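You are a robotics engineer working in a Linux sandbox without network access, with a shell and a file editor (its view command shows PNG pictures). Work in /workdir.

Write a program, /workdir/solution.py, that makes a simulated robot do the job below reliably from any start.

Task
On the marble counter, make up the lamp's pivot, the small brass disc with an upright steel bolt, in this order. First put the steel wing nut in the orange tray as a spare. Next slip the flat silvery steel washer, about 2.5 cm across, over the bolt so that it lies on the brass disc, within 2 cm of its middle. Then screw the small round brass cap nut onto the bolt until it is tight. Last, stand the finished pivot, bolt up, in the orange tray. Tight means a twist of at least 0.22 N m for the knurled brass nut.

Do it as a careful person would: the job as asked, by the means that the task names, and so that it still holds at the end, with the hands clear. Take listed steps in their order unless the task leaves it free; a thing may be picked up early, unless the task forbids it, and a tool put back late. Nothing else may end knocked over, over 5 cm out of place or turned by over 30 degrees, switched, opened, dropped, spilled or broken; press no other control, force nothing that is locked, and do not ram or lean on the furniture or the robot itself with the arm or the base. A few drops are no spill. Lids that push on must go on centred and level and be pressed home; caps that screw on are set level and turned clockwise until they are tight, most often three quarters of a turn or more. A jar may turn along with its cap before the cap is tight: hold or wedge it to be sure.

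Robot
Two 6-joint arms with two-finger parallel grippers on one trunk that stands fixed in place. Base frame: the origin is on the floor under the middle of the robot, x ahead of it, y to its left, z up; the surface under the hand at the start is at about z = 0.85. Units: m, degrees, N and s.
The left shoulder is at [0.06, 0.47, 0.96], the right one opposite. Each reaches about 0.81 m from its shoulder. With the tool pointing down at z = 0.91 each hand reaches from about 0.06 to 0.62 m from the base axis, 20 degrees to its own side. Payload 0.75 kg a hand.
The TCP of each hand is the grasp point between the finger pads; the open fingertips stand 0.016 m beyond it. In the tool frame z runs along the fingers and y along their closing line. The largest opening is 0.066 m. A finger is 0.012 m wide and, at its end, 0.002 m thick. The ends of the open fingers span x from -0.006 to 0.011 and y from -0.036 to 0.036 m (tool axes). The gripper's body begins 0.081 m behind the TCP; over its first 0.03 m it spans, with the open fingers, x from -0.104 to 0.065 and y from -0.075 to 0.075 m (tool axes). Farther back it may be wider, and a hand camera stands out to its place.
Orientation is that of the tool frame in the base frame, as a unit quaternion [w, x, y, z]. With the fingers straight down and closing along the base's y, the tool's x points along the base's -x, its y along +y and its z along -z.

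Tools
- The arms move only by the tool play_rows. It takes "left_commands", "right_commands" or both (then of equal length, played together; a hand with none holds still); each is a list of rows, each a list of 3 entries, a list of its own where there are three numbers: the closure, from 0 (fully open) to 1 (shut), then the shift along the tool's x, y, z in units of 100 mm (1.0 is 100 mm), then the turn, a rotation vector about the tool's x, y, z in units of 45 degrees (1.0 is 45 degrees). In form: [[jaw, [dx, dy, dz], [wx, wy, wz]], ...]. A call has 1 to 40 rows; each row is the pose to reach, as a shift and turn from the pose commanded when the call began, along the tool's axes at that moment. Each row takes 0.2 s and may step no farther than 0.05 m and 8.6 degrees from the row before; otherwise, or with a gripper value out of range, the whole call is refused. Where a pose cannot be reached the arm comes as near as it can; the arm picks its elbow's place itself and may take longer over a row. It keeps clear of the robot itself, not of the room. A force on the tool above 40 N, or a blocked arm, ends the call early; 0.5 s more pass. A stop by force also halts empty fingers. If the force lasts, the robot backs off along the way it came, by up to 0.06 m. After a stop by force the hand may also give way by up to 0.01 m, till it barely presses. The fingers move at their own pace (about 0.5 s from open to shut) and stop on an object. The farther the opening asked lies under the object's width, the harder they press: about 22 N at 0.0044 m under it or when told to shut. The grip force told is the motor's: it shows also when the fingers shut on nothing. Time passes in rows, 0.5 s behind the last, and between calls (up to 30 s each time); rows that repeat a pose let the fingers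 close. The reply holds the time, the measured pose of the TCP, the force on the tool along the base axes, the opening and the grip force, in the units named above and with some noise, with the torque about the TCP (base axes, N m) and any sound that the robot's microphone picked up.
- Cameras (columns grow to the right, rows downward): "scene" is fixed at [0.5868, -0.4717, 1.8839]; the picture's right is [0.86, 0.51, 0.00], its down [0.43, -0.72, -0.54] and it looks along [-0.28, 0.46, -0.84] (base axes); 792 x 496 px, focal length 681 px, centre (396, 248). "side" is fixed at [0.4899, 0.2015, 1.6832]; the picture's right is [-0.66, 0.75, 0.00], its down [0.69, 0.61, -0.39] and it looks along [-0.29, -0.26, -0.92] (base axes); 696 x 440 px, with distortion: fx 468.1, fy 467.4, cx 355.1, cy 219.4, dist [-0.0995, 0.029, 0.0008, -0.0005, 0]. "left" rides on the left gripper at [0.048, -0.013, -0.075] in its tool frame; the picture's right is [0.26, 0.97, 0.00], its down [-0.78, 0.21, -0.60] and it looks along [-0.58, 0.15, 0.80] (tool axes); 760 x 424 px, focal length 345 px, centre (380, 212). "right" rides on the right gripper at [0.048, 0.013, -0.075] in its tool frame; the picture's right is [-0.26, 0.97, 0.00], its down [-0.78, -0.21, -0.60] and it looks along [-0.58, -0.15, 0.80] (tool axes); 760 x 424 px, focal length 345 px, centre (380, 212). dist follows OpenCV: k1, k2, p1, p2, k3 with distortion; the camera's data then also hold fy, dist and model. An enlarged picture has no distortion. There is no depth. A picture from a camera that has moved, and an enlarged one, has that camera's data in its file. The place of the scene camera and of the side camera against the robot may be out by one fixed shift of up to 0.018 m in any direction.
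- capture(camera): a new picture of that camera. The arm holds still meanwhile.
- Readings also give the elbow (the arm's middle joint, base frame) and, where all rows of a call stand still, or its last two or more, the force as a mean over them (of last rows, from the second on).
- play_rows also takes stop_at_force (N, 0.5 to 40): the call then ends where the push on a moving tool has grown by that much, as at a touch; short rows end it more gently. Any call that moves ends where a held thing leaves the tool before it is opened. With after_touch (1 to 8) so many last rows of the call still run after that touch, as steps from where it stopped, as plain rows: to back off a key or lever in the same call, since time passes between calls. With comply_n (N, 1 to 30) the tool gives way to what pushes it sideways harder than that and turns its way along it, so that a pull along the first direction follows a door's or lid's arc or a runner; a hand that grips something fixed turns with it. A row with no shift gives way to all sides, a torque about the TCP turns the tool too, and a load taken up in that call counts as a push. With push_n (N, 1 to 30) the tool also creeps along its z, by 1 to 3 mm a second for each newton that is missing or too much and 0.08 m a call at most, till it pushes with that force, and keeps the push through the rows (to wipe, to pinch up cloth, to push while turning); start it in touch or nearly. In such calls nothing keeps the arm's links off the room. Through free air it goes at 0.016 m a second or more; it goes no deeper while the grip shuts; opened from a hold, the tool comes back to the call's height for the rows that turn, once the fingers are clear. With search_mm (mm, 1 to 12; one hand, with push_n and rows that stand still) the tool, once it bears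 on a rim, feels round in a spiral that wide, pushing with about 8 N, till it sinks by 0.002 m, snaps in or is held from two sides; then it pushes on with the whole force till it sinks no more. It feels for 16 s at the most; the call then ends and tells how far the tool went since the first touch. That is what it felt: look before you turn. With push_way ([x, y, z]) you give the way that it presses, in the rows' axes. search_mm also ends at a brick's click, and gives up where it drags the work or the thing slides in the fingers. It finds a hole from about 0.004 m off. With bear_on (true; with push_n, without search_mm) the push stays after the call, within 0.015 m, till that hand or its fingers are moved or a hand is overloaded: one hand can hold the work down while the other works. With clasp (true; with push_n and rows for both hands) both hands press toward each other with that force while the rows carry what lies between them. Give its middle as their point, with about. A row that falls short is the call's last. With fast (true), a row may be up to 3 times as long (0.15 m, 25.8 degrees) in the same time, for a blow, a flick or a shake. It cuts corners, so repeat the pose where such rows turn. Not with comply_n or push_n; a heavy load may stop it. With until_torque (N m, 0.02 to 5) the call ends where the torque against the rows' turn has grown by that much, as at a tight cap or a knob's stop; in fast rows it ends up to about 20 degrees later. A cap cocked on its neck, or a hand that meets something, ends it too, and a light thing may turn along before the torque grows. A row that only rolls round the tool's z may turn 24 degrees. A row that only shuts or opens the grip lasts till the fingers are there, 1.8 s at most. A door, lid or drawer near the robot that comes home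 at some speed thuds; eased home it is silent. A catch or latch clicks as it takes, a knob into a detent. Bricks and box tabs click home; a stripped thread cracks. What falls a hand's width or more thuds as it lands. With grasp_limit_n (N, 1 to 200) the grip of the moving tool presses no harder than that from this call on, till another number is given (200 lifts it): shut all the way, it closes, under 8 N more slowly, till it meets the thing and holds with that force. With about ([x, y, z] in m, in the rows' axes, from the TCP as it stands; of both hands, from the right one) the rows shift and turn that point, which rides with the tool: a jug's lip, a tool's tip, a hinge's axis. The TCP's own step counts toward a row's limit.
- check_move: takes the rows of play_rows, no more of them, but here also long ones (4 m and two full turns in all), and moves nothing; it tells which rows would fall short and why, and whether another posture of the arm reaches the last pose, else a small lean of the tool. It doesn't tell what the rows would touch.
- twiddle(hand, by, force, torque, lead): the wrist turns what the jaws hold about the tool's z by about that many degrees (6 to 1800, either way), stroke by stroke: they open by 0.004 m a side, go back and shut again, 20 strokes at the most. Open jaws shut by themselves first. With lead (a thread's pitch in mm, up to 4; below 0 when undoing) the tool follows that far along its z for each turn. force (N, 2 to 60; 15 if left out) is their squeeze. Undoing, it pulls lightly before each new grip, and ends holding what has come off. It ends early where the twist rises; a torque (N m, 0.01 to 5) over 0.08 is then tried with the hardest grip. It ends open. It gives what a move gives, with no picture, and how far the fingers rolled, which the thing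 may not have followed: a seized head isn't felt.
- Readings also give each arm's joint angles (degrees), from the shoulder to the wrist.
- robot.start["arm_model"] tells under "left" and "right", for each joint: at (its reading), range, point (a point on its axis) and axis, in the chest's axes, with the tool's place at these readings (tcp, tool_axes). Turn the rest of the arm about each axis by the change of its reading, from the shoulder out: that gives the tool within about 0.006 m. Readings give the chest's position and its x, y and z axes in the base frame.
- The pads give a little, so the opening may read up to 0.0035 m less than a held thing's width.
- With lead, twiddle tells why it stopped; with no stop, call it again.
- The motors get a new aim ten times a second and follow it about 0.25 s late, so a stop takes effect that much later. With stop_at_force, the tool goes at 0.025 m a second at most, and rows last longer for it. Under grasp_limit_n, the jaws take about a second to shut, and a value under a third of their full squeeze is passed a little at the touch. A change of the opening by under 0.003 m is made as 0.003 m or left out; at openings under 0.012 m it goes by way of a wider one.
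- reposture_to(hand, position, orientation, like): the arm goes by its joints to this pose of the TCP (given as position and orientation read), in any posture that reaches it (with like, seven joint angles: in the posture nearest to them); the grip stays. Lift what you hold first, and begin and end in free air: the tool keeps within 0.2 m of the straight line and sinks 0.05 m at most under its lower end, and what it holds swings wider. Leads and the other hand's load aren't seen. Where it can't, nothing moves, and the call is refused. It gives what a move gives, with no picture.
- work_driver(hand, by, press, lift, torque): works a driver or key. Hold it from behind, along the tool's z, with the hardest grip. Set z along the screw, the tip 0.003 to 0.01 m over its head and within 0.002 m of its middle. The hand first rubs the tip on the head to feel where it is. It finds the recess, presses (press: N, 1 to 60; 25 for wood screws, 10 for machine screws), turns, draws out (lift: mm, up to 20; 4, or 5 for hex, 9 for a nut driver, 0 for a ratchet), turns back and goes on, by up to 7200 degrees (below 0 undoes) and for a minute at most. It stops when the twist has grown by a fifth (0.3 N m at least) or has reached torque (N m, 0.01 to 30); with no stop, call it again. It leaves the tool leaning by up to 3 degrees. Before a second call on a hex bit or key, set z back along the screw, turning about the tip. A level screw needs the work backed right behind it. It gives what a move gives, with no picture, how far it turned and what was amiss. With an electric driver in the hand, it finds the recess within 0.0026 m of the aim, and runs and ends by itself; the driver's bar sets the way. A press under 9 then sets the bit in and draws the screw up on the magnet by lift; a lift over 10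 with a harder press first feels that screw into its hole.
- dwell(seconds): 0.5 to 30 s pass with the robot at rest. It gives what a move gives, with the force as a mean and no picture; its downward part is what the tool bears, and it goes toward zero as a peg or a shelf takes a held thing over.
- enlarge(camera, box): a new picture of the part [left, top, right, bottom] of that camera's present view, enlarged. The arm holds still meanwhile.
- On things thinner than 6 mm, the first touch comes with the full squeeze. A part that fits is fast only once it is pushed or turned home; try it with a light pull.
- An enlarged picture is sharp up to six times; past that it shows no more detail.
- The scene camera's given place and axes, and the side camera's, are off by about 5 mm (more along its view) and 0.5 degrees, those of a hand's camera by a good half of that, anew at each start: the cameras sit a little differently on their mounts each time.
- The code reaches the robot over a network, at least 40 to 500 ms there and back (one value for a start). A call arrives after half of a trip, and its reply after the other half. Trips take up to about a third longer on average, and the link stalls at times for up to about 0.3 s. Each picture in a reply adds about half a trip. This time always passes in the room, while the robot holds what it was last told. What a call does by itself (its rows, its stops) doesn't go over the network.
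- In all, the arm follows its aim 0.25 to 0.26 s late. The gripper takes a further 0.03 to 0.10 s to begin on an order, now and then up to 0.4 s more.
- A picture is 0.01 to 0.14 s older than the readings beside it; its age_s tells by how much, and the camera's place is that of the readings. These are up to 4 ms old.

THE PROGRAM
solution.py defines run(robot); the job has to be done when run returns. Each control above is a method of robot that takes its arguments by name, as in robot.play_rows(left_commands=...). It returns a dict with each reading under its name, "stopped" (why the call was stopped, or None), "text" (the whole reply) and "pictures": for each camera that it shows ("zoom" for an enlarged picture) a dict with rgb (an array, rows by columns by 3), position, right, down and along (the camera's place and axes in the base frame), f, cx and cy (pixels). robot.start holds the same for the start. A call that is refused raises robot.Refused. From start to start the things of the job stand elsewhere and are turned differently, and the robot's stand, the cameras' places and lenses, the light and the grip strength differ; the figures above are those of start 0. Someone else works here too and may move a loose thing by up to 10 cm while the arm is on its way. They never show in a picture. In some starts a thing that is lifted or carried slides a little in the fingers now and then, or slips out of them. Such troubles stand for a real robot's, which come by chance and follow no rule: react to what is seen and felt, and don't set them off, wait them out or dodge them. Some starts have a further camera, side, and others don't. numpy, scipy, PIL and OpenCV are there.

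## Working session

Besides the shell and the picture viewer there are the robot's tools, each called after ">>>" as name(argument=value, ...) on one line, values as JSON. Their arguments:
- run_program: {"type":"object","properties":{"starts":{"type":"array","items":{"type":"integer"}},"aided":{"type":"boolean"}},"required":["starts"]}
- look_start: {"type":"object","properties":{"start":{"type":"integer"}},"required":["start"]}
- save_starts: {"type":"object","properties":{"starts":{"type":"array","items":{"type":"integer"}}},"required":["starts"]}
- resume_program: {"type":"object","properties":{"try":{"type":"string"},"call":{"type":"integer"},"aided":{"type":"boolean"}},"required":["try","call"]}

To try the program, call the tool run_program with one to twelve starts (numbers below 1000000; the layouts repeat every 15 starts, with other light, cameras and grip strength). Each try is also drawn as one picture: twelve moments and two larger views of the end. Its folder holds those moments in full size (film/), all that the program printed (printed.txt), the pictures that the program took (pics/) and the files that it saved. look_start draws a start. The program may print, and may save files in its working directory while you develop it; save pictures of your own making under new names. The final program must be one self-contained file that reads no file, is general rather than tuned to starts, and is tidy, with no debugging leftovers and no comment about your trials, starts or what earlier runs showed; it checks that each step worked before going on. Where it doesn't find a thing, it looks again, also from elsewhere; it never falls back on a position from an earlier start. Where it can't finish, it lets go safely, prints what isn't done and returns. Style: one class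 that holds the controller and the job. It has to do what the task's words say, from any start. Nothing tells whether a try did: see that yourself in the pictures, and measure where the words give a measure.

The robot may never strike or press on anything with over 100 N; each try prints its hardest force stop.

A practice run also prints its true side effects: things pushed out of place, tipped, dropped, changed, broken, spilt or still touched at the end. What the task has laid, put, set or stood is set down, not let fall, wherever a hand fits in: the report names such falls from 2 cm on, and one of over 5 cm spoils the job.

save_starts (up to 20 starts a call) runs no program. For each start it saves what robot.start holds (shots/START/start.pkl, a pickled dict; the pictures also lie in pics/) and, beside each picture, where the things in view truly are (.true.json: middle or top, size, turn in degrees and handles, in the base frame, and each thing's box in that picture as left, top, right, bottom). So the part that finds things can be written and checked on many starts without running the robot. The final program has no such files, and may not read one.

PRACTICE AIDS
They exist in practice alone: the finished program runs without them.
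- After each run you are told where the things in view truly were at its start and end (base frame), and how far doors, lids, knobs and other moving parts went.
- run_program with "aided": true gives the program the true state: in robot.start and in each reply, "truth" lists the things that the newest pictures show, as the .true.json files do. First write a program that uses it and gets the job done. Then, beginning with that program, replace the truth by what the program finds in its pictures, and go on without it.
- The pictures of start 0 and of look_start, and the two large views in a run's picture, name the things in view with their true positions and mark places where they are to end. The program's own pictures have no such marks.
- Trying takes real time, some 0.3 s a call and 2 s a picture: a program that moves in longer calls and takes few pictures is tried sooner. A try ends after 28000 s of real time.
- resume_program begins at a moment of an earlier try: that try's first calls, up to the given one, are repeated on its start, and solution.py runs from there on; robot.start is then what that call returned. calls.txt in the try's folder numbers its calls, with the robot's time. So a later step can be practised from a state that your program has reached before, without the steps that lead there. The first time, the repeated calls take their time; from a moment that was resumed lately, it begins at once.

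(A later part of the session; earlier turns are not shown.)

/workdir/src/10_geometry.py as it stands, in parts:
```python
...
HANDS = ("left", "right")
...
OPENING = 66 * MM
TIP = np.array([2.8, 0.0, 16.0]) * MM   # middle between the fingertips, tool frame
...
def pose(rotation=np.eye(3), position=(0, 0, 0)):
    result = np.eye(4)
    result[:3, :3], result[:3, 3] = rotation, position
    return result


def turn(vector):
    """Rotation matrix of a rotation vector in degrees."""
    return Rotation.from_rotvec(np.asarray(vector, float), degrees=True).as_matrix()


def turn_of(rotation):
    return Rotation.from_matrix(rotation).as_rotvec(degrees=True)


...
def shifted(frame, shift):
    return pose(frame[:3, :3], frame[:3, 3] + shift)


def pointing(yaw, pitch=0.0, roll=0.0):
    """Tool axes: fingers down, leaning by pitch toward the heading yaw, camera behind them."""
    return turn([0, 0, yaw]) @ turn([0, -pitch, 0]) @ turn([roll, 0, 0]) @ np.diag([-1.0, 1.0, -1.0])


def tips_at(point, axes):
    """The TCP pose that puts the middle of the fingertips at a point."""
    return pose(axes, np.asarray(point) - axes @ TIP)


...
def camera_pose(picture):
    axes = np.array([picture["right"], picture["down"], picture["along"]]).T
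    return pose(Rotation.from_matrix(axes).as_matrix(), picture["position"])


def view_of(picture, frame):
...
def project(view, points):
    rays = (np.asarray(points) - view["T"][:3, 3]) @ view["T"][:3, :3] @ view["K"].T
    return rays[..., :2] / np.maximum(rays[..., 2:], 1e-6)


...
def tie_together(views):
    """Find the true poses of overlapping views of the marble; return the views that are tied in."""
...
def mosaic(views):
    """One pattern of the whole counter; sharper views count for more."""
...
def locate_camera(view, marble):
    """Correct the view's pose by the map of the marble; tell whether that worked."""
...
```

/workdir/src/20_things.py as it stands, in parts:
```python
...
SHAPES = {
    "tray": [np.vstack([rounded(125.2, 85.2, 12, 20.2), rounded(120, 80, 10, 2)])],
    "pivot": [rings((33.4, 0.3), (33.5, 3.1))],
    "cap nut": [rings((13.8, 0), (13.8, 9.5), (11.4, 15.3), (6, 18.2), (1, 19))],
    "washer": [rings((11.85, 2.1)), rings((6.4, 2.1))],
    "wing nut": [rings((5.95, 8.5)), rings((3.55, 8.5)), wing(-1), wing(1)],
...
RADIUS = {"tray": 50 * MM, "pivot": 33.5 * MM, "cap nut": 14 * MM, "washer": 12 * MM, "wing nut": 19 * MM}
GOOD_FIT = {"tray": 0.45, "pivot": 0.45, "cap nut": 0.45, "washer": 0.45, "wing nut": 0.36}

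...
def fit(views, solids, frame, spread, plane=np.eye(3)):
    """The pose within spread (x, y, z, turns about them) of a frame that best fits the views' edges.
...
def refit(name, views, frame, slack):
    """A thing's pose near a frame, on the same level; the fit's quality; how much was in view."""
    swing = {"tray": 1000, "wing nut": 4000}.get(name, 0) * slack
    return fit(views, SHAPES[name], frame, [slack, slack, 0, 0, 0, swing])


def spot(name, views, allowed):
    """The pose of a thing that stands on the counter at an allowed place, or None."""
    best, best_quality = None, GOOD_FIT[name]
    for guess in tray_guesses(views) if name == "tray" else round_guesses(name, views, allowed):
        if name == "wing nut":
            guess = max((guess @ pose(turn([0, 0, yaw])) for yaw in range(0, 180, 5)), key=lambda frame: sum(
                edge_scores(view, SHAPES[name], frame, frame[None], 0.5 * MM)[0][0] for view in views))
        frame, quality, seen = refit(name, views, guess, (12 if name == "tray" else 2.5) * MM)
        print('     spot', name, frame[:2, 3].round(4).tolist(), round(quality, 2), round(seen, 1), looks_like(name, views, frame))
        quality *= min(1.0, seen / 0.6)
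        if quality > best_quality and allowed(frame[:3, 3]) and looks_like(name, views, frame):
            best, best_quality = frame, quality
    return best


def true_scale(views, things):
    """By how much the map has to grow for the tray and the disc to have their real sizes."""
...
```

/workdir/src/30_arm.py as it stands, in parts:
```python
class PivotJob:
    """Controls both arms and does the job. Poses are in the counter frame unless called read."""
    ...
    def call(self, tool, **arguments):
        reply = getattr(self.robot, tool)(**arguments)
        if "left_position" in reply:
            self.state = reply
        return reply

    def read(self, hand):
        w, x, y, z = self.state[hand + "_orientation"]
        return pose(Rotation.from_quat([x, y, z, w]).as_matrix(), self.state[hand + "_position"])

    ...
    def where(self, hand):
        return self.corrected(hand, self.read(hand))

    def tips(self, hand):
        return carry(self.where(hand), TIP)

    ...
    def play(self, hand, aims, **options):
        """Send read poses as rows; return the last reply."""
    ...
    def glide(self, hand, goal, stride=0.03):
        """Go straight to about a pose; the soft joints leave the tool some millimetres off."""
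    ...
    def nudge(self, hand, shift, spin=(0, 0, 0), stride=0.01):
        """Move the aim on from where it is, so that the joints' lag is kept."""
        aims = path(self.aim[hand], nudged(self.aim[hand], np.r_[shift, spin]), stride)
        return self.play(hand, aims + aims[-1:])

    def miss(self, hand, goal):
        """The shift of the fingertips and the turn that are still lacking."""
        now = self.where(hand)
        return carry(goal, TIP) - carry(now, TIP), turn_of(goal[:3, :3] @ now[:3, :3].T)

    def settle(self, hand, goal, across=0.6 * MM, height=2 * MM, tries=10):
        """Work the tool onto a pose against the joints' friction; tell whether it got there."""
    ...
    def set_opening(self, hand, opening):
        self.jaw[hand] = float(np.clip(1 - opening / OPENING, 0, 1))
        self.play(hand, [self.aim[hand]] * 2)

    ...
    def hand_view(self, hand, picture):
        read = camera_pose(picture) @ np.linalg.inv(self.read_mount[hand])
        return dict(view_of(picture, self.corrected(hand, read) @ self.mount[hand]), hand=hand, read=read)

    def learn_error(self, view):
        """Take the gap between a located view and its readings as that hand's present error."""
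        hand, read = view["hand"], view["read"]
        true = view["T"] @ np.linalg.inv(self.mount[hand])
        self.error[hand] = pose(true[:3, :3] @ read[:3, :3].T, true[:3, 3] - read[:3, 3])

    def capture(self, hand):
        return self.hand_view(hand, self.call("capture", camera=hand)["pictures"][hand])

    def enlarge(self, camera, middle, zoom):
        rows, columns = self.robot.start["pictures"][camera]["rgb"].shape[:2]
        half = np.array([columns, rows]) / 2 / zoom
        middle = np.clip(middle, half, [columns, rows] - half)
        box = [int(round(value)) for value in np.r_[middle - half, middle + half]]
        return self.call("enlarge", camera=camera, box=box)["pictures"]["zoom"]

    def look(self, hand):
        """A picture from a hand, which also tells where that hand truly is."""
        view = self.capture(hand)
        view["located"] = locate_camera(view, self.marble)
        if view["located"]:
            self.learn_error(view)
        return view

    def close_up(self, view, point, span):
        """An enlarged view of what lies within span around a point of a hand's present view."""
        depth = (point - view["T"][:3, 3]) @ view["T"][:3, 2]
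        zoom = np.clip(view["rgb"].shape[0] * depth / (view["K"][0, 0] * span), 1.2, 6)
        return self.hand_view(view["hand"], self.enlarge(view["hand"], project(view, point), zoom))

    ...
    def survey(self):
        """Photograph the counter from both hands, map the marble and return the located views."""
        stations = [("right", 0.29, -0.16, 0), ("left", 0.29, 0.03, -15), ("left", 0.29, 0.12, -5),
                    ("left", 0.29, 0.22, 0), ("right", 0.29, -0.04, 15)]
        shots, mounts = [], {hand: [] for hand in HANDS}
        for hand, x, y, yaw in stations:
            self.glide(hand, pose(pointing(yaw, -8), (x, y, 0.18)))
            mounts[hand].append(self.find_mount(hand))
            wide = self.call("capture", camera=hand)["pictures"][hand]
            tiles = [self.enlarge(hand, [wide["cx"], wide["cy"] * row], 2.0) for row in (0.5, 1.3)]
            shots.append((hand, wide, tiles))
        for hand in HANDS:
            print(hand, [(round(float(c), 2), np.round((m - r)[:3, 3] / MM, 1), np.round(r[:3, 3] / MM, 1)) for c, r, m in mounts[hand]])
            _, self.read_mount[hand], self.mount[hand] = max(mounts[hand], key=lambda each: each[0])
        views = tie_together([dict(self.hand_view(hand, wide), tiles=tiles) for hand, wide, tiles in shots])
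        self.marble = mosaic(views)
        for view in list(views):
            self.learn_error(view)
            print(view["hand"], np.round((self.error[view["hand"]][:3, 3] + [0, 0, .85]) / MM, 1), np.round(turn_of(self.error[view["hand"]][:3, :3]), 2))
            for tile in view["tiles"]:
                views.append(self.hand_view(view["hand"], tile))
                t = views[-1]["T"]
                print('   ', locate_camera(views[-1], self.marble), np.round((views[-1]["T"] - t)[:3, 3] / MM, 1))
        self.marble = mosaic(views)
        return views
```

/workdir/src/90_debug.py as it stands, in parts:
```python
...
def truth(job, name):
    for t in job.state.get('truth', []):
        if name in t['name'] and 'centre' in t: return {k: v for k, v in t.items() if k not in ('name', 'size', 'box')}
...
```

```bash
cd /workdir; python3 - <<'E'
s=open('src/20_things.py').read()
s=s.replace('{"tray": 0.45, "pivot": 0.45, "cap nut": 0.45, "washer": 0.45, "wing nut": 0.36}','{"tray": 0.55, "pivot": 0.55, "cap nut": 0.52, "washer": 0.58, "wing nut": 0.45}')
s=''.join(l for l in s.splitlines(True) if "print('     spot" not in l)
open('src/20_things.py','w').write(s)
s=open('src/30_arm.py').read()
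s=s.replace('''        return self.hand_view(hand, self.call("capture", camera=hand)["pictures"][hand])
''','''        self.call("dwell", seconds=0.5)
        picture = self.call("capture", camera=hand)["pictures"][hand]
        self.read_mount[hand] = np.linalg.inv(self.read(hand)) @ camera_pose(picture)
        return self.hand_view(hand, picture)
''')
a=s.index('        for hand in HANDS:\n            print(hand')
s=s[:a]+'''        for hand in HANDS:
            _, self.read_mount[hand], self.mount[hand] = max(mounts[hand], key=lambda each: each[0])
        wides = tie_together([dict(self.hand_view(hand, wide), tiles=tiles) for hand, wide, tiles in shots])
        self.marble = mosaic(wides)
        views = []
        for wide in wides:
            self.learn_error(wide)
            views += [self.hand_view(wide["hand"], tile) for tile in wide["tiles"]]
        views = [view for view in views if locate_camera(view, self.marble)]
        for name in RADIUS:
            self.things[name] = spot(name, views, lambda place: self.vacant(place, name))
        scale = true_scale(views, self.things)
        middle = np.array([0.33, 0.05, 0.0])
        for frame in [view["T"] for view in wides + views] + [f for f in self.things.values() if f is not None]:
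            frame[:3, 3] = middle + scale * (frame[:3, 3] - middle)
        self.marble = mosaic(wides + views)
        for wide in wides:
            self.learn_error(wide)
        return wides + views

    def vacant(self, place, name):
        """Whether no other known thing stands at that place."""
        return all(np.linalg.norm((place - frame[:3, 3])[:2]) > RADIUS[other]
                   for other, frame in self.things.items() if other != name and frame is not None)
'''
open('src/30_arm.py','w').write(s)
E
cat > src/x_lib.py <<'E'

def snap(j, P, cam='scene', k=6):
    pic = j.robot.start['pictures'][cam]
    v = view_of(pic, camera_pose(pic)); j.enlarge(cam, project(v, np.array(P) + [0, 0, .85]), k)
def st(j, h, tag):
    s = j.state; T = j.where(h)
    print('%d %-10s' % (len(_LOG) - 1, tag), 'tips', (j.tips(h) * 1000).round(1), 'z-axis', np.degrees(T[:2, 2]).round(1), 'lag', ((j.aim[h] - j.read(h))[:3, 3] * 1000).round(1), 'F', s[h + '_wrist_force'], 'M', s[h + '_wrist_torque'], 'w', s[h + '_width'], s[h + '_grip_force'], 'j6', s[h + '_joint angles'][6])
def see(j, h, name, slack=.003):
    v = j.look(h); F = j.things[name]
    c = j.close_up(v, F[:3, 3] + [0, 0, .005], RADIUS[name] * 2 + .03)
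    G, q, seen = refit(name, [c], F, slack); print('   see', name, v['located'], (G - F)[:2, 3] * 1000, round(q, 2), round(seen, 2), 'err', (j.error[h][:3, 3] + [0, 0, .85]) * 1000, turn_of(j.error[h][:3, :3]))
    if q > 0.4: j.things[name] = G
    return c
def descend(j, h, P, R, zs, name=None):
    for z in zs:
        if name: P = j.things[name][:3, 3]
        j.settle(h, tips_at([P[0], P[1], z], R), tries=6); st(j, h, 'z%d' % (z * 1000))
def pick(j, h, name, R, z, opening):
    j.jaw[h] = 1 - opening / OPENING
    j.glide(h, tips_at(j.things[name][:3, 3] + [0, 0, .09], R)); see(j, h, name)
    j.glide(h, tips_at(j.things[name][:3, 3] + [0, 0, .035], R)); see(j, h, name)
    descend(j, h, None, R, [.02, max(z, .005)], name); see(j, h, name)
    if z <= 0:
        for i in range(5):
            d, _ = j.miss(h, tips_at(j.things[name][:3, 3], R)); j.nudge(h, [d[0] * .5, d[1] * .5, -.0025]); st(j, h, 'touch')
        see(j, h, name); st(j, h, 'touched')
    snap(j, j.tips(h))
    j.set_opening(h, 0); st(j, h, 'closed'); see(j, h, name); st(j, h, 'closed')
    return np.linalg.inv(j.where(h)) @ j.things[name]
E
cat > src/x_exp.py <<'E'

def run(robot):
    j = PivotJob(robot); j.survey(); h = 'left'
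    j.glide('right', tips_at([0.3, -0.25, 0.18], pointing(0)))
    R = pointing(-45)
    hold = pick(j, h, 'washer', R, 0, .04); print('hold', hold[:3, 3] * 1000)
    j.glide(h, shifted(j.where(h), [0, 0, .09])); st(j, h, 'up'); print(truth(j, 'washer'))
    j.glide(h, tips_at(j.things['pivot'][:3, 3] + [0, 0, .085], R)); see(j, h, 'pivot')
    for z in (.072, .064):
        v = j.look(h); W = j.where(h) @ hold; c = j.close_up(v, W[:3, 3], .05)
        G, q, s = fit([c], SHAPES['washer'], W, [.001, .0005, .001, 3, 6], W[:3, :3] @ hold[:3, :3].T); hold = np.linalg.inv(c['T'] @ np.linalg.inv(j.mount[h])) @ G
        print('held', hold[:3, 3] * 1000, np.degrees(G[:2, 2]), q, s, truth(j, 'washer'))
        B, q, s = fit([c], SHAPES['bolt end'], j.things['pivot'], [.002, .002]); print('bolt', (B - j.things['pivot'])[:2, 3] * 1000, q, s)
        P = j.things['pivot'][:3, 3] - R @ (hold[:3, 3] - TIP)
        descend(j, h, P, R, [z])
    v = j.look(h); j.close_up(v, j.tips(h), .05); print('goal', P * 1000)
    for i in range(14):
        d, _ = j.miss(h, tips_at(P, R)); j.nudge(h, [d[0] * .6, d[1] * .6, -.004]); st(j, h, 'thread')
        if i in (3, 13): snap(j, j.tips(h)); print(truth(j, 'washer'), truth(j, 'pivot'))
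    j.set_opening(h, .036); j.glide(h, shifted(j.where(h), [0, 0, .09])); see(j, h, 'pivot'); print(truth(j, 'washer'), truth(j, 'pivot')); snap(j, P)
    R = pointing(30)
    hold = pick(j, h, 'cap nut', R, .003, .045); print('hold', hold[:3, 3] * 1000)
    j.glide(h, shifted(j.where(h), [0, 0, .09])); st(j, h, 'up'); print(truth(j, 'knurled'))
    j.glide(h, tips_at(j.things['pivot'][:3, 3] + [0, 0, .095], R)); see(j, h, 'pivot')
    P = j.things['pivot'][:3, 3] - R @ (hold[:3, 3] - TIP); print('goal', P * 1000)
    descend(j, h, P, R, [.075]); j.look(h); descend(j, h, P, R, [.067]); snap(j, j.tips(h))
    for i in range(7):
        d, _ = j.miss(h, tips_at(P, R)); j.nudge(h, [d[0] * .6, d[1] * .6, -.0025]); st(j, h, 'seat'); print(truth(j, 'knurled'))
    snap(j, j.tips(h))
    for i in range(14):
        A = j.aim[h]; c = np.r_[hold[:2, 3], 0]
        rot = lambda a: pose(position=c) @ pose(turn([0, 0, a])) @ pose(position=-c)
        j.play(h, [A @ rot(a) for a in (5, 10, 15, 15)]); st(j, h, 'turn'); print(truth(j, 'knurled'), truth(j, 'pivot'))
    snap(j, j.tips(h)); j.look(h)
    o = j.call('twiddle', hand=h, by=720, force=20, torque=0.3, lead=1.5); st(j, h, 'twid'); print(truth(j, 'knurled'), truth(j, 'pivot'))
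    j.aim[h] = j.read(h)
    j.set_opening(h, .045); j.glide(h, shifted(j.where(h), [0, 0, .09])); snap(j, P + [0, 0, .03])
E
cat > mk.sh <<'E'
cat src/10_geometry.py src/20_things.py src/30_arm.py src/x_lib.py src/x_exp.py src/90_debug.py > solution.py
E
sh mk.sh
```

```text
(no output)
```

>>> run_program(starts=[3], aided=true)

```text
start 3: the program ran to its end; ended at 203 s after 167 calls; force stops 0; side effects: none; picture: runs/007_start3/film.png
truly, at the start (base frame, m): wing nut middle [0.447, 0.071, 0.86], turned -148.0 degrees; orange sponge dish middle [0.332, -0.063, 0.861], turned 88.0 degrees; washer middle [0.367, 0.043, 0.851], turned -88.0 degrees; brass pivot disc middle [0.408, 0.17, 0.88], turned -119.0 degrees; orange sponge dish top [0.332, -0.063, 0.853], turned 88.0 degrees; knurled brass nut middle [0.33, 0.2, 0.859], turned -90.0 degrees; plywood offcut middle [0.303, -0.302, 0.856], turned -90.0 degrees; lamp arm middle [0.483, 0.338, 0.882], turned -172.0 degrees; lamp arm middle [0.473, 0.418, 0.882], turned -166.0 degrees; crumpled clear wrapper middle [0.6, 0.083, 0.854]; two-pin lamp plug middle [0.599, 0.257, 0.857], turned -90.0 degrees; wood block middle [0.666, 0.013, 0.861], turned -90.0 degrees; brass hub cover middle [0.652, 0.362, 0.913], turned -172.0 degrees
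truly, at the end (base frame, m): wing nut middle [0.447, 0.071, 0.86], turned -148.0 degrees; orange sponge dish middle [0.332, -0.063, 0.861], turned 88.0 degrees; washer middle [0.409, 0.171, 0.856], turned -116.0 degrees; brass pivot disc middle [0.409, 0.171, 0.88], turned -146.0 degrees; orange sponge dish top [0.332, -0.063, 0.853], turned 88.0 degrees; knurled brass nut middle [0.409, 0.171, 0.917], turned 50.0 degrees; plywood offcut middle [0.303, -0.302, 0.856], turned -90.0 degrees; lamp arm middle [0.483, 0.338, 0.882], turned -172.0 degrees; two-pin lamp plug middle [0.599, 0.257, 0.857], turned -90.0 degrees; crumpled clear wrapper middle [0.6, 0.083, 0.854]; lamp arm middle [0.473, 0.418, 0.882], turned -166.0 degrees; long brown board middle [0.681, 0.25, 0.877], turned -75.0 degrees; brass hub cover middle [0.652, 0.362, 0.913], turned -172.0 degrees; wood block middle [0.666, 0.013, 0.861], turned -90.0 degrees; pale wood strip middle [0.74, 0.185, 0.884], turned -77.0 degrees; white carrier bag middle [0.435, 0.599, 0.877]
```

```bash
cd /workdir; sed "s/'centre': //g; s/'foot_top_z': //g" runs/007_start3/out.txt
```

```text
   see washer True [0.08 0.17] 0.93 1.0 err [ 2.15  4.89 -1.11] [ 3.3  -1.37 -1.54]
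   see washer True [ 0.04 -0.04] 0.93 1.0 err [ 1.83  5.15 -1.34] [ 3.26 -1.48 -2.04]
38 z20        tips [365.7  44.2  19.3] z-axis [-0.   0.2] lag [ 1.  -0.6 -1. ] F [-12.1, 16.2, -0.6] M [-0.26, -0.14, 0.01] w 0.04 0.1 j6 9.7
41 z5         tips [366.1  44.5   3.4] z-axis [0.1 0.1] lag [-0.3  1.4 -2.8] F [3.8, -5.2, 5.2] M [0.36, 0.26, 0.0] w 0.04 0.1 j6 9.8
   see washer True [0. 0.] 0.82 1.0 err [ 1.77  5.03 -1.57] [ 3.09 -1.33 -2.27]
45 touch      tips [366.   44.3   1.2] z-axis [-0.  -0.2] lag [-0.1  1.3 -3.4] F [1.3, -2.4, 4.6] M [0.34, 0.21, -0.02] w 0.04 0.1 j6 9.8
46 touch      tips [366.6  43.7   0.5] z-axis [ 0.  -0.3] lag [-0.7  1.8 -5.2] F [3.0, -5.4, 6.4] M [0.42, 0.25, -0.02] w 0.04 0.7 j6 9.8
47 touch      tips [366.8  43.7   0.4] z-axis [ 0.1 -0.5] lag [-1.1  2.1 -7.6] F [6.7, -9.8, 12.9] M [0.71, 0.25, 0.02] w 0.04 0.0 j6 9.8
48 touch      tips [366.8  43.7   0.4] z-axis [ 0.2 -0.5] lag [ -1.4   2.4 -10.1] F [6.6, -9.5, 15.9] M [0.89, 0.25, 0.05] w 0.04 0.0 j6 9.8
49 touch      tips [366.9  43.7   0.5] z-axis [ 0.4 -0.7] lag [ -1.8   2.6 -12.7] F [6.3, -10.8, 17.7] M [0.87, 0.21, 0.01] w 0.04 0.1 j6 9.8
   see washer True [ 0.04 -0.08] 0.83 1.0 err [ 1.34  5.21 -1.48] [ 3.12 -1.42 -2.36]
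52 touched    tips [366.5  44.    0.6] z-axis [ 0.4 -0.7] lag [ -1.8   2.5 -12.7] F [6.1, -9.3, 16.6] M [0.86, 0.23, 0.03] w 0.04 0.0 j6 9.8
54 closed     tips [370.4  47.    0.4] z-axis [ 0.7 -0.6] lag [ -5.6  -0.5 -12.5] F [-4.3, 8.2, 10.8] M [0.33, -0.14, 0.01] w 0.0226 25.0 j6 9.4
   see washer True [3.5  2.96] 0.49 0.92 err [ 1.44  5.29 -1.35] [ 3.21 -1.35 -2.3 ]
57 closed     tips [370.5  47.1   0.5] z-axis [ 0.7 -0.5] lag [ -5.6  -0.5 -12.5] F [-3.9, 7.1, 11.5] M [0.29, -0.24, -0.03] w 0.0226 25.2 j6 9.4
hold [ 3.37 -0.55 16.5 ]
58 up         tips [371.1  46.8  71. ] z-axis [-0.6  1.4] lag [-1.   0.9 19.6] F [6.4, -7.2, -4.6] M [-0.08, -0.05, -0.03] w 0.0226 25.4 j6 10.1
{[0.372, 0.046, 0.922], 'yaw': -88.0, 'tilt': 2, [0.92, 0.924]}
   see pivot True [-0.25 -0.04] 0.8 0.9 err [ 0.16  6.08 -0.69] [ 3.28 -0.63 -2.29]
held [ 3.72  0.09 15.46] [ 2.8  -2.42] 0.8421687513759835 0.85 {[0.405, 0.171, 0.925], 'yaw': -88.0, 'tilt': 3, [0.923, 0.928]}
bolt [0.22 0.  ] 0.6462456918001436 1.0
67 z72        tips [407.1 171.5  71.2] z-axis [-0.3  0.1] lag [ 0.3  1.  11.5] F [14.9, -13.5, 0.1] M [0.15, 0.38, 0.01] w 0.0226 25.4 j6 -3.8
held [ 3.39  0.16 16.12] [ 1.2  -0.91] 0.8583782437836983 0.8416666666666667 {[0.408, 0.17, 0.922], 'yaw': -89.0, 'tilt': 1, [0.92, 0.923]}
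bolt [0.17 0.  ] 0.4295037607262229 1.0
72 z64        tips [406.4 171.9  64.7] z-axis [ 0.1 -0.2] lag [0.2 0.9 9.3] F [12.7, -11.7, 1.4] M [0.24, 0.39, 0.04] w 0.0226 25.0 j6 -3.9
goal [406.51 171.76   0.12]
76 thread     tips [406.6 172.2  62.8] z-axis [ 0.2 -0.3] lag [0.3 0.4 7.2] F [10.7, -9.4, 1.5] M [0.22, 0.39, 0.05] w 0.0226 24.9 j6 -3.9
77 thread     tips [406.8 172.1  60.9] z-axis [ 0.4 -0.4] lag [0.  0.2 5.1] F [9.9, -7.6, 2.2] M [0.27, 0.37, 0.0] w 0.0226 24.5 j6 -3.9
78 thread     tips [407.2 171.9  58.4] z-axis [ 0.7 -0.7] lag [-0.5  0.1  3.6] F [8.2, -6.4, 3.5] M [0.16, 0.42, -0.01] w 0.0226 25.2 j6 -3.9
79 thread     tips [407.7 171.6  57.4] z-axis [ 0.8 -0.7] lag [-1.4  0.3  0.6] F [6.4, -6.1, 4.2] M [0.22, 0.4, 0.0] w 0.0226 25.1 j6 -3.9
{[0.409, 0.17, 0.908], 'yaw': -89.0, 'tilt': 1, [0.906, 0.909]} {[0.408, 0.17, 0.88], 'yaw': -119.0, 'tilt': 0, [0.85, 0.91]}
81 thread     tips [406.6 172.2  53.2] z-axis [ 0.8 -0.9] lag [-1.  -0.3  0.7] F [6.6, -4.7, 3.6] M [0.21, 0.41, -0.03] w 0.0226 25.3 j6 -3.9
82 thread     tips [406.9 171.9  51.9] z-axis [ 1.1 -0.9] lag [-1.3 -0.2 -2. ] F [6.1, -3.8, 4.7] M [0.26, 0.39, -0.04] w 0.0226 25.1 j6 -3.9
83 thread     tips [407.  171.4  50. ] z-axis [ 1.4 -1.1] lag [-1.5  0.1 -4.1] F [4.6, -1.8, 5.8] M [0.19, 0.4, 0.02] w 0.0226 25.1 j6 -3.9
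84 thread     tips [406.6 171.7  47.2] z-axis [ 1.4 -1.3] lag [-1.4  0.  -5.3] F [2.6, -2.1, 5.3] M [0.25, 0.39, 0.02] w 0.0226 24.9 j6 -3.9
85 thread     tips [407.  171.2  44.1] z-axis [ 1.4 -1.3] lag [-1.9  0.6 -6.2] F [3.1, -1.8, 5.7] M [0.25, 0.38, -0.01] w 0.0226 24.4 j6 -3.9
86 thread     tips [406.7 171.3  39.8] z-axis [ 1.4 -1.3] lag [-1.9  0.8 -5.9] F [1.9, -1.7, 5.8] M [0.25, 0.32, -0.02] w 0.0226 25.4 j6 -3.9
87 thread     tips [406.8 171.5  35.8] z-axis [ 1.5 -1.3] lag [-2.1  0.9 -5.9] F [1.9, -1.6, 6.8] M [0.26, 0.38, 0.01] w 0.0226 25.1 j6 -3.9
88 thread     tips [405.7 172.1  31.5] z-axis [ 1.6 -1.2] lag [-1.2  0.5 -5.6] F [2.4, -1.2, 5.8] M [0.28, 0.35, -0.02] w 0.0226 24.7 j6 -3.9
89 thread     tips [406.  172.1  27.1] z-axis [ 1.5 -1.2] lag [-1.   0.3 -5.2] F [3.2, -3.3, 5.5] M [0.26, 0.27, 0.02] w 0.0226 24.9 j6 -4.0
90 thread     tips [406.  171.9  24.2] z-axis [ 1.6 -1.2] lag [-0.8  0.3 -6.3] F [1.8, -1.8, 6.3] M [0.29, 0.35, 0.03] w 0.0226 25.3 j6 -4.0
{[0.407, 0.17, 0.875], 'yaw': -89.0, 'tilt': 1, [0.873, 0.876]} {[0.408, 0.17, 0.88], 'yaw': -119.0, 'tilt': 0, [0.85, 0.91]}
   see pivot True [ 0.04 -0.08] 0.87 1.0 err [ 0.34  5.71 -0.65] [ 3.47 -0.64 -2.02]
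{[0.407, 0.17, 0.856], 'yaw': -89.0, 'tilt': 0, [0.855, 0.858]} {[0.408, 0.17, 0.88], 'yaw': -119.0, 'tilt': 0, [0.85, 0.91]}
   see cap nut True [ 0.12 -0.67] 0.59 1.0 err [ 0.72  5.1  -0.56] [ 3.23 -0.41 -2.48]
   see cap nut True [-0.62  0.04] 0.58 1.0 err [ 0.09  4.74 -0.78] [ 3.18 -0.31 -2.8 ]
107 z20        tips [327.3 201.   20.4] z-axis [ 0.  -0.2] lag [-1.8  1.  -5.1] F [1.3, -2.9, 5.4] M [0.32, 0.32, -0.04] w 0.0455 0.0 j6 75.0
113 z5         tips [326.6 201.5   2.9] z-axis [-0.2  0.3] lag [ 0.7 -2.   0.6] F [-1.5, 1.7, 2.3] M [0.35, 0.22, -0.06] w 0.0455 0.0 j6 75.0
   see cap nut True [0.62 0.71] 0.55 1.0 err [-0.03  4.45 -0.87] [ 3.06 -0.26 -3.11]
118 closed     tips [326.7 200.3   2.8] z-axis [-0.2 -0.1] lag [ 0.5 -1.2  0.6] F [-1.1, -0.5, 1.0] M [0.36, 0.23, -0.07] w 0.027 25.0 j6 74.9
   see cap nut True [ 0.25 -0.33] 0.57 0.68 err [-0.18  4.41 -0.79] [ 3.04 -0.22 -3.18]
121 closed     tips [326.5 200.2   2.9] z-axis [-0.2 -0.2] lag [ 0.5 -1.1  0.6] F [-0.7, 0.1, 0.7] M [0.35, 0.25, -0.05] w 0.027 25.2 j6 74.9
hold [ 0.97  0.43 18.91]
122 up         tips [325.5 201.5  83.5] z-axis [-1.6  0.9] lag [ 0.6 -1.   9.5] F [-1.1, -0.7, -9.3] M [-0.4, -0.21, 0.03] w 0.0263 24.7 j6 75.6
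{[0.33, 0.201, 0.94], 'yaw': -76.0, 'tilt': 1, [0.93, 0.95]}
   see pivot True [0.08 0.17] 0.74 0.92 err [ 0.47  4.75 -0.64] [ 3.41 -0.24 -2.1 ]
goal [404.96 171.09   2.91]
130 z75        tips [404.7 171.3  74.1] z-axis [ 0.1 -0.1] lag [-1.6 -1.2 -4.5] F [-3.1, 2.8, 1.1] M [0.06, -0.06, -0.05] w 0.0263 24.9 j6 71.2
137 z67        tips [405.1 171.2  65.7] z-axis [-0.1  0.1] lag [-0.   0.5 -1.9] F [-2.7, 0.1, 0.5] M [0.07, -0.13, 0.02] w 0.0263 24.8 j6 71.0
139 seat       tips [405.3 171.   65.4] z-axis [-0.1  0. ] lag [-0.3  0.6 -4.1] F [3.3, -4.3, 4.8] M [0.35, 0.28, -0.03] w 0.0263 25.2 j6 71.0
{[0.408, 0.17, 0.922], 'yaw': -77.0, 'tilt': 0, [0.912, 0.932]}
140 seat       tips [404.9 171.2  63. ] z-axis [-0.1  0. ] lag [-0.1  0.4 -4.2] F [4.0, -4.1, 4.8] M [0.34, 0.27, -0.04] w 0.0263 25.0 j6 71.0
{[0.408, 0.17, 0.919], 'yaw': -77.0, 'tilt': 0, [0.91, 0.929]}
141 seat       tips [405.1 171.1  61. ] z-axis [-0.1  0. ] lag [-0.2  0.4 -4.7] F [-2.4, 3.0, 4.4] M [0.26, 0.18, -0.06] w 0.0263 25.3 j6 71.2
{[0.408, 0.17, 0.918], 'yaw': -77.0, 'tilt': 0, [0.908, 0.927]}
142 seat       tips [405.5 170.8  60.7] z-axis [ 0.  -0.1] lag [-0.7  0.7 -6.9] F [2.7, -1.5, 10.9] M [0.45, 0.52, -0.08] w 0.0263 25.4 j6 71.2
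{[0.408, 0.17, 0.917], 'yaw': -77.0, 'tilt': 0, [0.908, 0.927]}
143 seat       tips [405.8 170.5  60.5] z-axis [ 0.2 -0.2] lag [-1.3  1.2 -9.2] F [7.8, -5.4, 16.6] M [0.48, 0.53, -0.11] w 0.0263 25.0 j6 71.2
{[0.408, 0.169, 0.917], 'yaw': -77.0, 'tilt': 0, [0.908, 0.927]}
144 seat       tips [406.  170.3  60.3] z-axis [ 0.3 -0.3] lag [ -1.9   1.6 -11.5] F [6.4, -5.2, 18.4] M [0.52, 0.5, -0.11] w 0.0263 24.6 j6 71.2
{[0.408, 0.169, 0.917], 'yaw': -76.0, 'tilt': 0, [0.908, 0.927]}
145 seat       tips [406.1 170.5  59.3] z-axis [ 0.6 -0.5] lag [ -2.6   1.9 -13. ] F [8.1, -5.3, 18.5] M [0.46, 0.5, -0.03] w 0.0263 25.4 j6 71.2
{[0.408, 0.169, 0.917], 'yaw': -76.0, 'tilt': 0, [0.908, 0.927]}
147 turn       tips [406.3 170.5  58.5] z-axis [ 1.  -0.8] lag [ -3.    2.2 -12.2] F [5.6, -3.6, 14.7] M [0.2, 0.06, 0.02] w 0.0263 24.7 j6 56.7
{[0.409, 0.169, 0.917], 'yaw': -90.0, 'tilt': 0, [0.908, 0.927]} {[0.409, 0.169, 0.88], 'yaw': -119.0, 'tilt': 0, [0.85, 0.91]}
148 turn       tips [406.1 170.8  58.4] z-axis [ 1.  -0.8] lag [ -2.9   2.3 -12.1] F [3.3, -4.2, 13.7] M [0.44, 0.27, 0.02] w 0.0263 24.2 j6 41.7
{[0.409, 0.169, 0.917], 'yaw': -105.0, 'tilt': 0, [0.908, 0.927]} {[0.409, 0.169, 0.88], 'yaw': -119.0, 'tilt': 0, [0.85, 0.91]}
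149 turn       tips [406.1 171.   58.7] z-axis [ 1.  -0.8] lag [ -3.    2.6 -12.4] F [9.8, -9.3, 16.5] M [0.43, 0.42, 0.01] w 0.0263 24.9 j6 26.5
{[0.408, 0.169, 0.917], 'yaw': -120.0, 'tilt': 0, [0.908, 0.927]} {[0.408, 0.169, 0.88], 'yaw': -119.0, 'tilt': 0, [0.85, 0.91]}
150 turn       tips [405.9 171.3  58.6] z-axis [ 1.  -0.9] lag [ -2.7   2.8 -12.3] F [4.3, -5.8, 13.1] M [0.33, 0.05, 0.0] w 0.0263 24.8 j6 11.4
{[0.408, 0.169, 0.917], 'yaw': -135.0, 'tilt': 0, [0.908, 0.927]} {[0.408, 0.169, 0.88], 'yaw': -119.0, 'tilt': 0, [0.85, 0.91]}
151 turn       tips [405.7 171.3  58.4] z-axis [ 1.  -0.9] lag [ -2.3   3.2 -12.1] F [0.4, -1.5, 11.1] M [0.02, 0.22, 0.06] w 0.0263 25.4 j6 -2.9
{[0.408, 0.17, 0.917], 'yaw': -149.0, 'tilt': 0, [0.908, 0.927]} {[0.408, 0.17, 0.88], 'yaw': -119.0, 'tilt': 0, [0.85, 0.91]}
152 turn       tips [405.7 171.5  58.3] z-axis [ 0.8 -0.9] lag [ -2.1   3.4 -12. ] F [0.9, -1.0, 11.4] M [-0.13, 0.06, 0.11] w 0.0263 24.9 j6 -18.1
{[0.408, 0.17, 0.917], 'yaw': -164.0, 'tilt': 0, [0.908, 0.927]} {[0.408, 0.17, 0.88], 'yaw': -119.0, 'tilt': 0, [0.85, 0.91]}
153 turn       tips [406.  171.5  58. ] z-axis [ 0.9 -0.9] lag [ -1.9   3.7 -11.7] F [-1.0, -0.5, 10.2] M [-0.13, 0.02, 0.06] w 0.0263 24.7 j6 -33.1
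{[0.408, 0.17, 0.917], 'yaw': -179.0, 'tilt': 0, [0.907, 0.927]} {[0.408, 0.17, 0.88], 'yaw': -120.0, 'tilt': 0, [0.85, 0.91]}
154 turn       tips [406.2 171.6  57.9] z-axis [ 0.7 -0.9] lag [ -1.7   3.7 -11.6] F [-1.0, -2.2, 11.6] M [0.03, -0.08, 0.04] w 0.0263 25.0 j6 -48.3
{[0.408, 0.17, 0.917], 'yaw': 166.0, 'tilt': 0, [0.907, 0.926]} {[0.408, 0.17, 0.88], 'yaw': -120.0, 'tilt': 0, [0.85, 0.91]}
155 turn       tips [406.6 171.9  57.7] z-axis [ 0.5 -0.9] lag [ -1.6   3.5 -11.4] F [-3.4, 1.5, 8.3] M [-0.31, -0.2, 0.06] w 0.0263 25.8 j6 -63.3
{[0.408, 0.17, 0.917], 'yaw': 151.0, 'tilt': 0, [0.907, 0.926]} {[0.408, 0.17, 0.88], 'yaw': -120.0, 'tilt': 0, [0.85, 0.91]}
156 turn       tips [407.  171.8  57.5] z-axis [ 0.6 -0.8] lag [ -1.5   3.5 -11.2] F [7.8, -7.6, 16.9] M [0.43, 0.47, 0.02] w 0.0263 25.6 j6 -78.0
{[0.409, 0.17, 0.917], 'yaw': 136.0, 'tilt': 0, [0.907, 0.926]} {[0.409, 0.17, 0.88], 'yaw': -120.0, 'tilt': 0, [0.85, 0.91]}
157 turn       tips [407.  171.5  57.2] z-axis [ 0.5 -0.8] lag [ -1.2   3.6 -10.9] F [6.8, -7.4, 16.3] M [0.39, 0.36, 0.04] w 0.0263 25.2 j6 -93.2
{[0.409, 0.17, 0.917], 'yaw': 121.0, 'tilt': 0, [0.907, 0.926]} {[0.409, 0.17, 0.88], 'yaw': -120.0, 'tilt': 0, [0.85, 0.91]}
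158 turn       tips [407.2 171.3  57.1] z-axis [ 0.4 -0.8] lag [ -1.    3.5 -10.8] F [8.6, -8.7, 16.3] M [0.4, 0.48, 0.05] w 0.0263 25.1 j6 -108.4
{[0.409, 0.17, 0.917], 'yaw': 106.0, 'tilt': 0, [0.907, 0.926]} {[0.409, 0.17, 0.88], 'yaw': -120.0, 'tilt': 0, [0.85, 0.91]}
159 turn       tips [407.8 171.   57.2] z-axis [ 0.5 -0.7] lag [ -1.3   3.5 -10.8] F [7.0, -7.8, 16.2] M [0.29, 0.32, 0.04] w 0.0263 24.9 j6 -123.1
{[0.409, 0.169, 0.917], 'yaw': 91.0, 'tilt': 0, [0.907, 0.926]} {[0.409, 0.169, 0.88], 'yaw': -120.0, 'tilt': 0, [0.85, 0.91]}
160 turn       tips [408.  170.8  57.1] z-axis [ 0.5 -0.7] lag [ -1.3   3.2 -10.7] F [4.4, -4.1, 13.8] M [0.18, 0.3, 0.09] w 0.0263 24.9 j6 -138.0
{[0.409, 0.169, 0.917], 'yaw': 76.0, 'tilt': 0, [0.907, 0.926]} {[0.409, 0.169, 0.88], 'yaw': -120.0, 'tilt': 0, [0.85, 0.91]}
   [164 twiddle] fingers rolled: 27.0 | strokes: 3 | stopped: the arm has no room for the strokes
164 twid       tips [407.6 173.2  60.7] z-axis [-0.3 -0.2] lag [ -0.2   1.5 -14.4] F [1.2, -1.3, -0.1] M [0.04, -0.07, 0.05] w 0.027 18.8 j6 -149.5
{[0.409, 0.171, 0.917], 'yaw': 51.0, 'tilt': 0, [0.907, 0.926]} {[0.409, 0.171, 0.88], 'yaw': -146.0, 'tilt': 0, [0.85, 0.91]}
real time 445
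```

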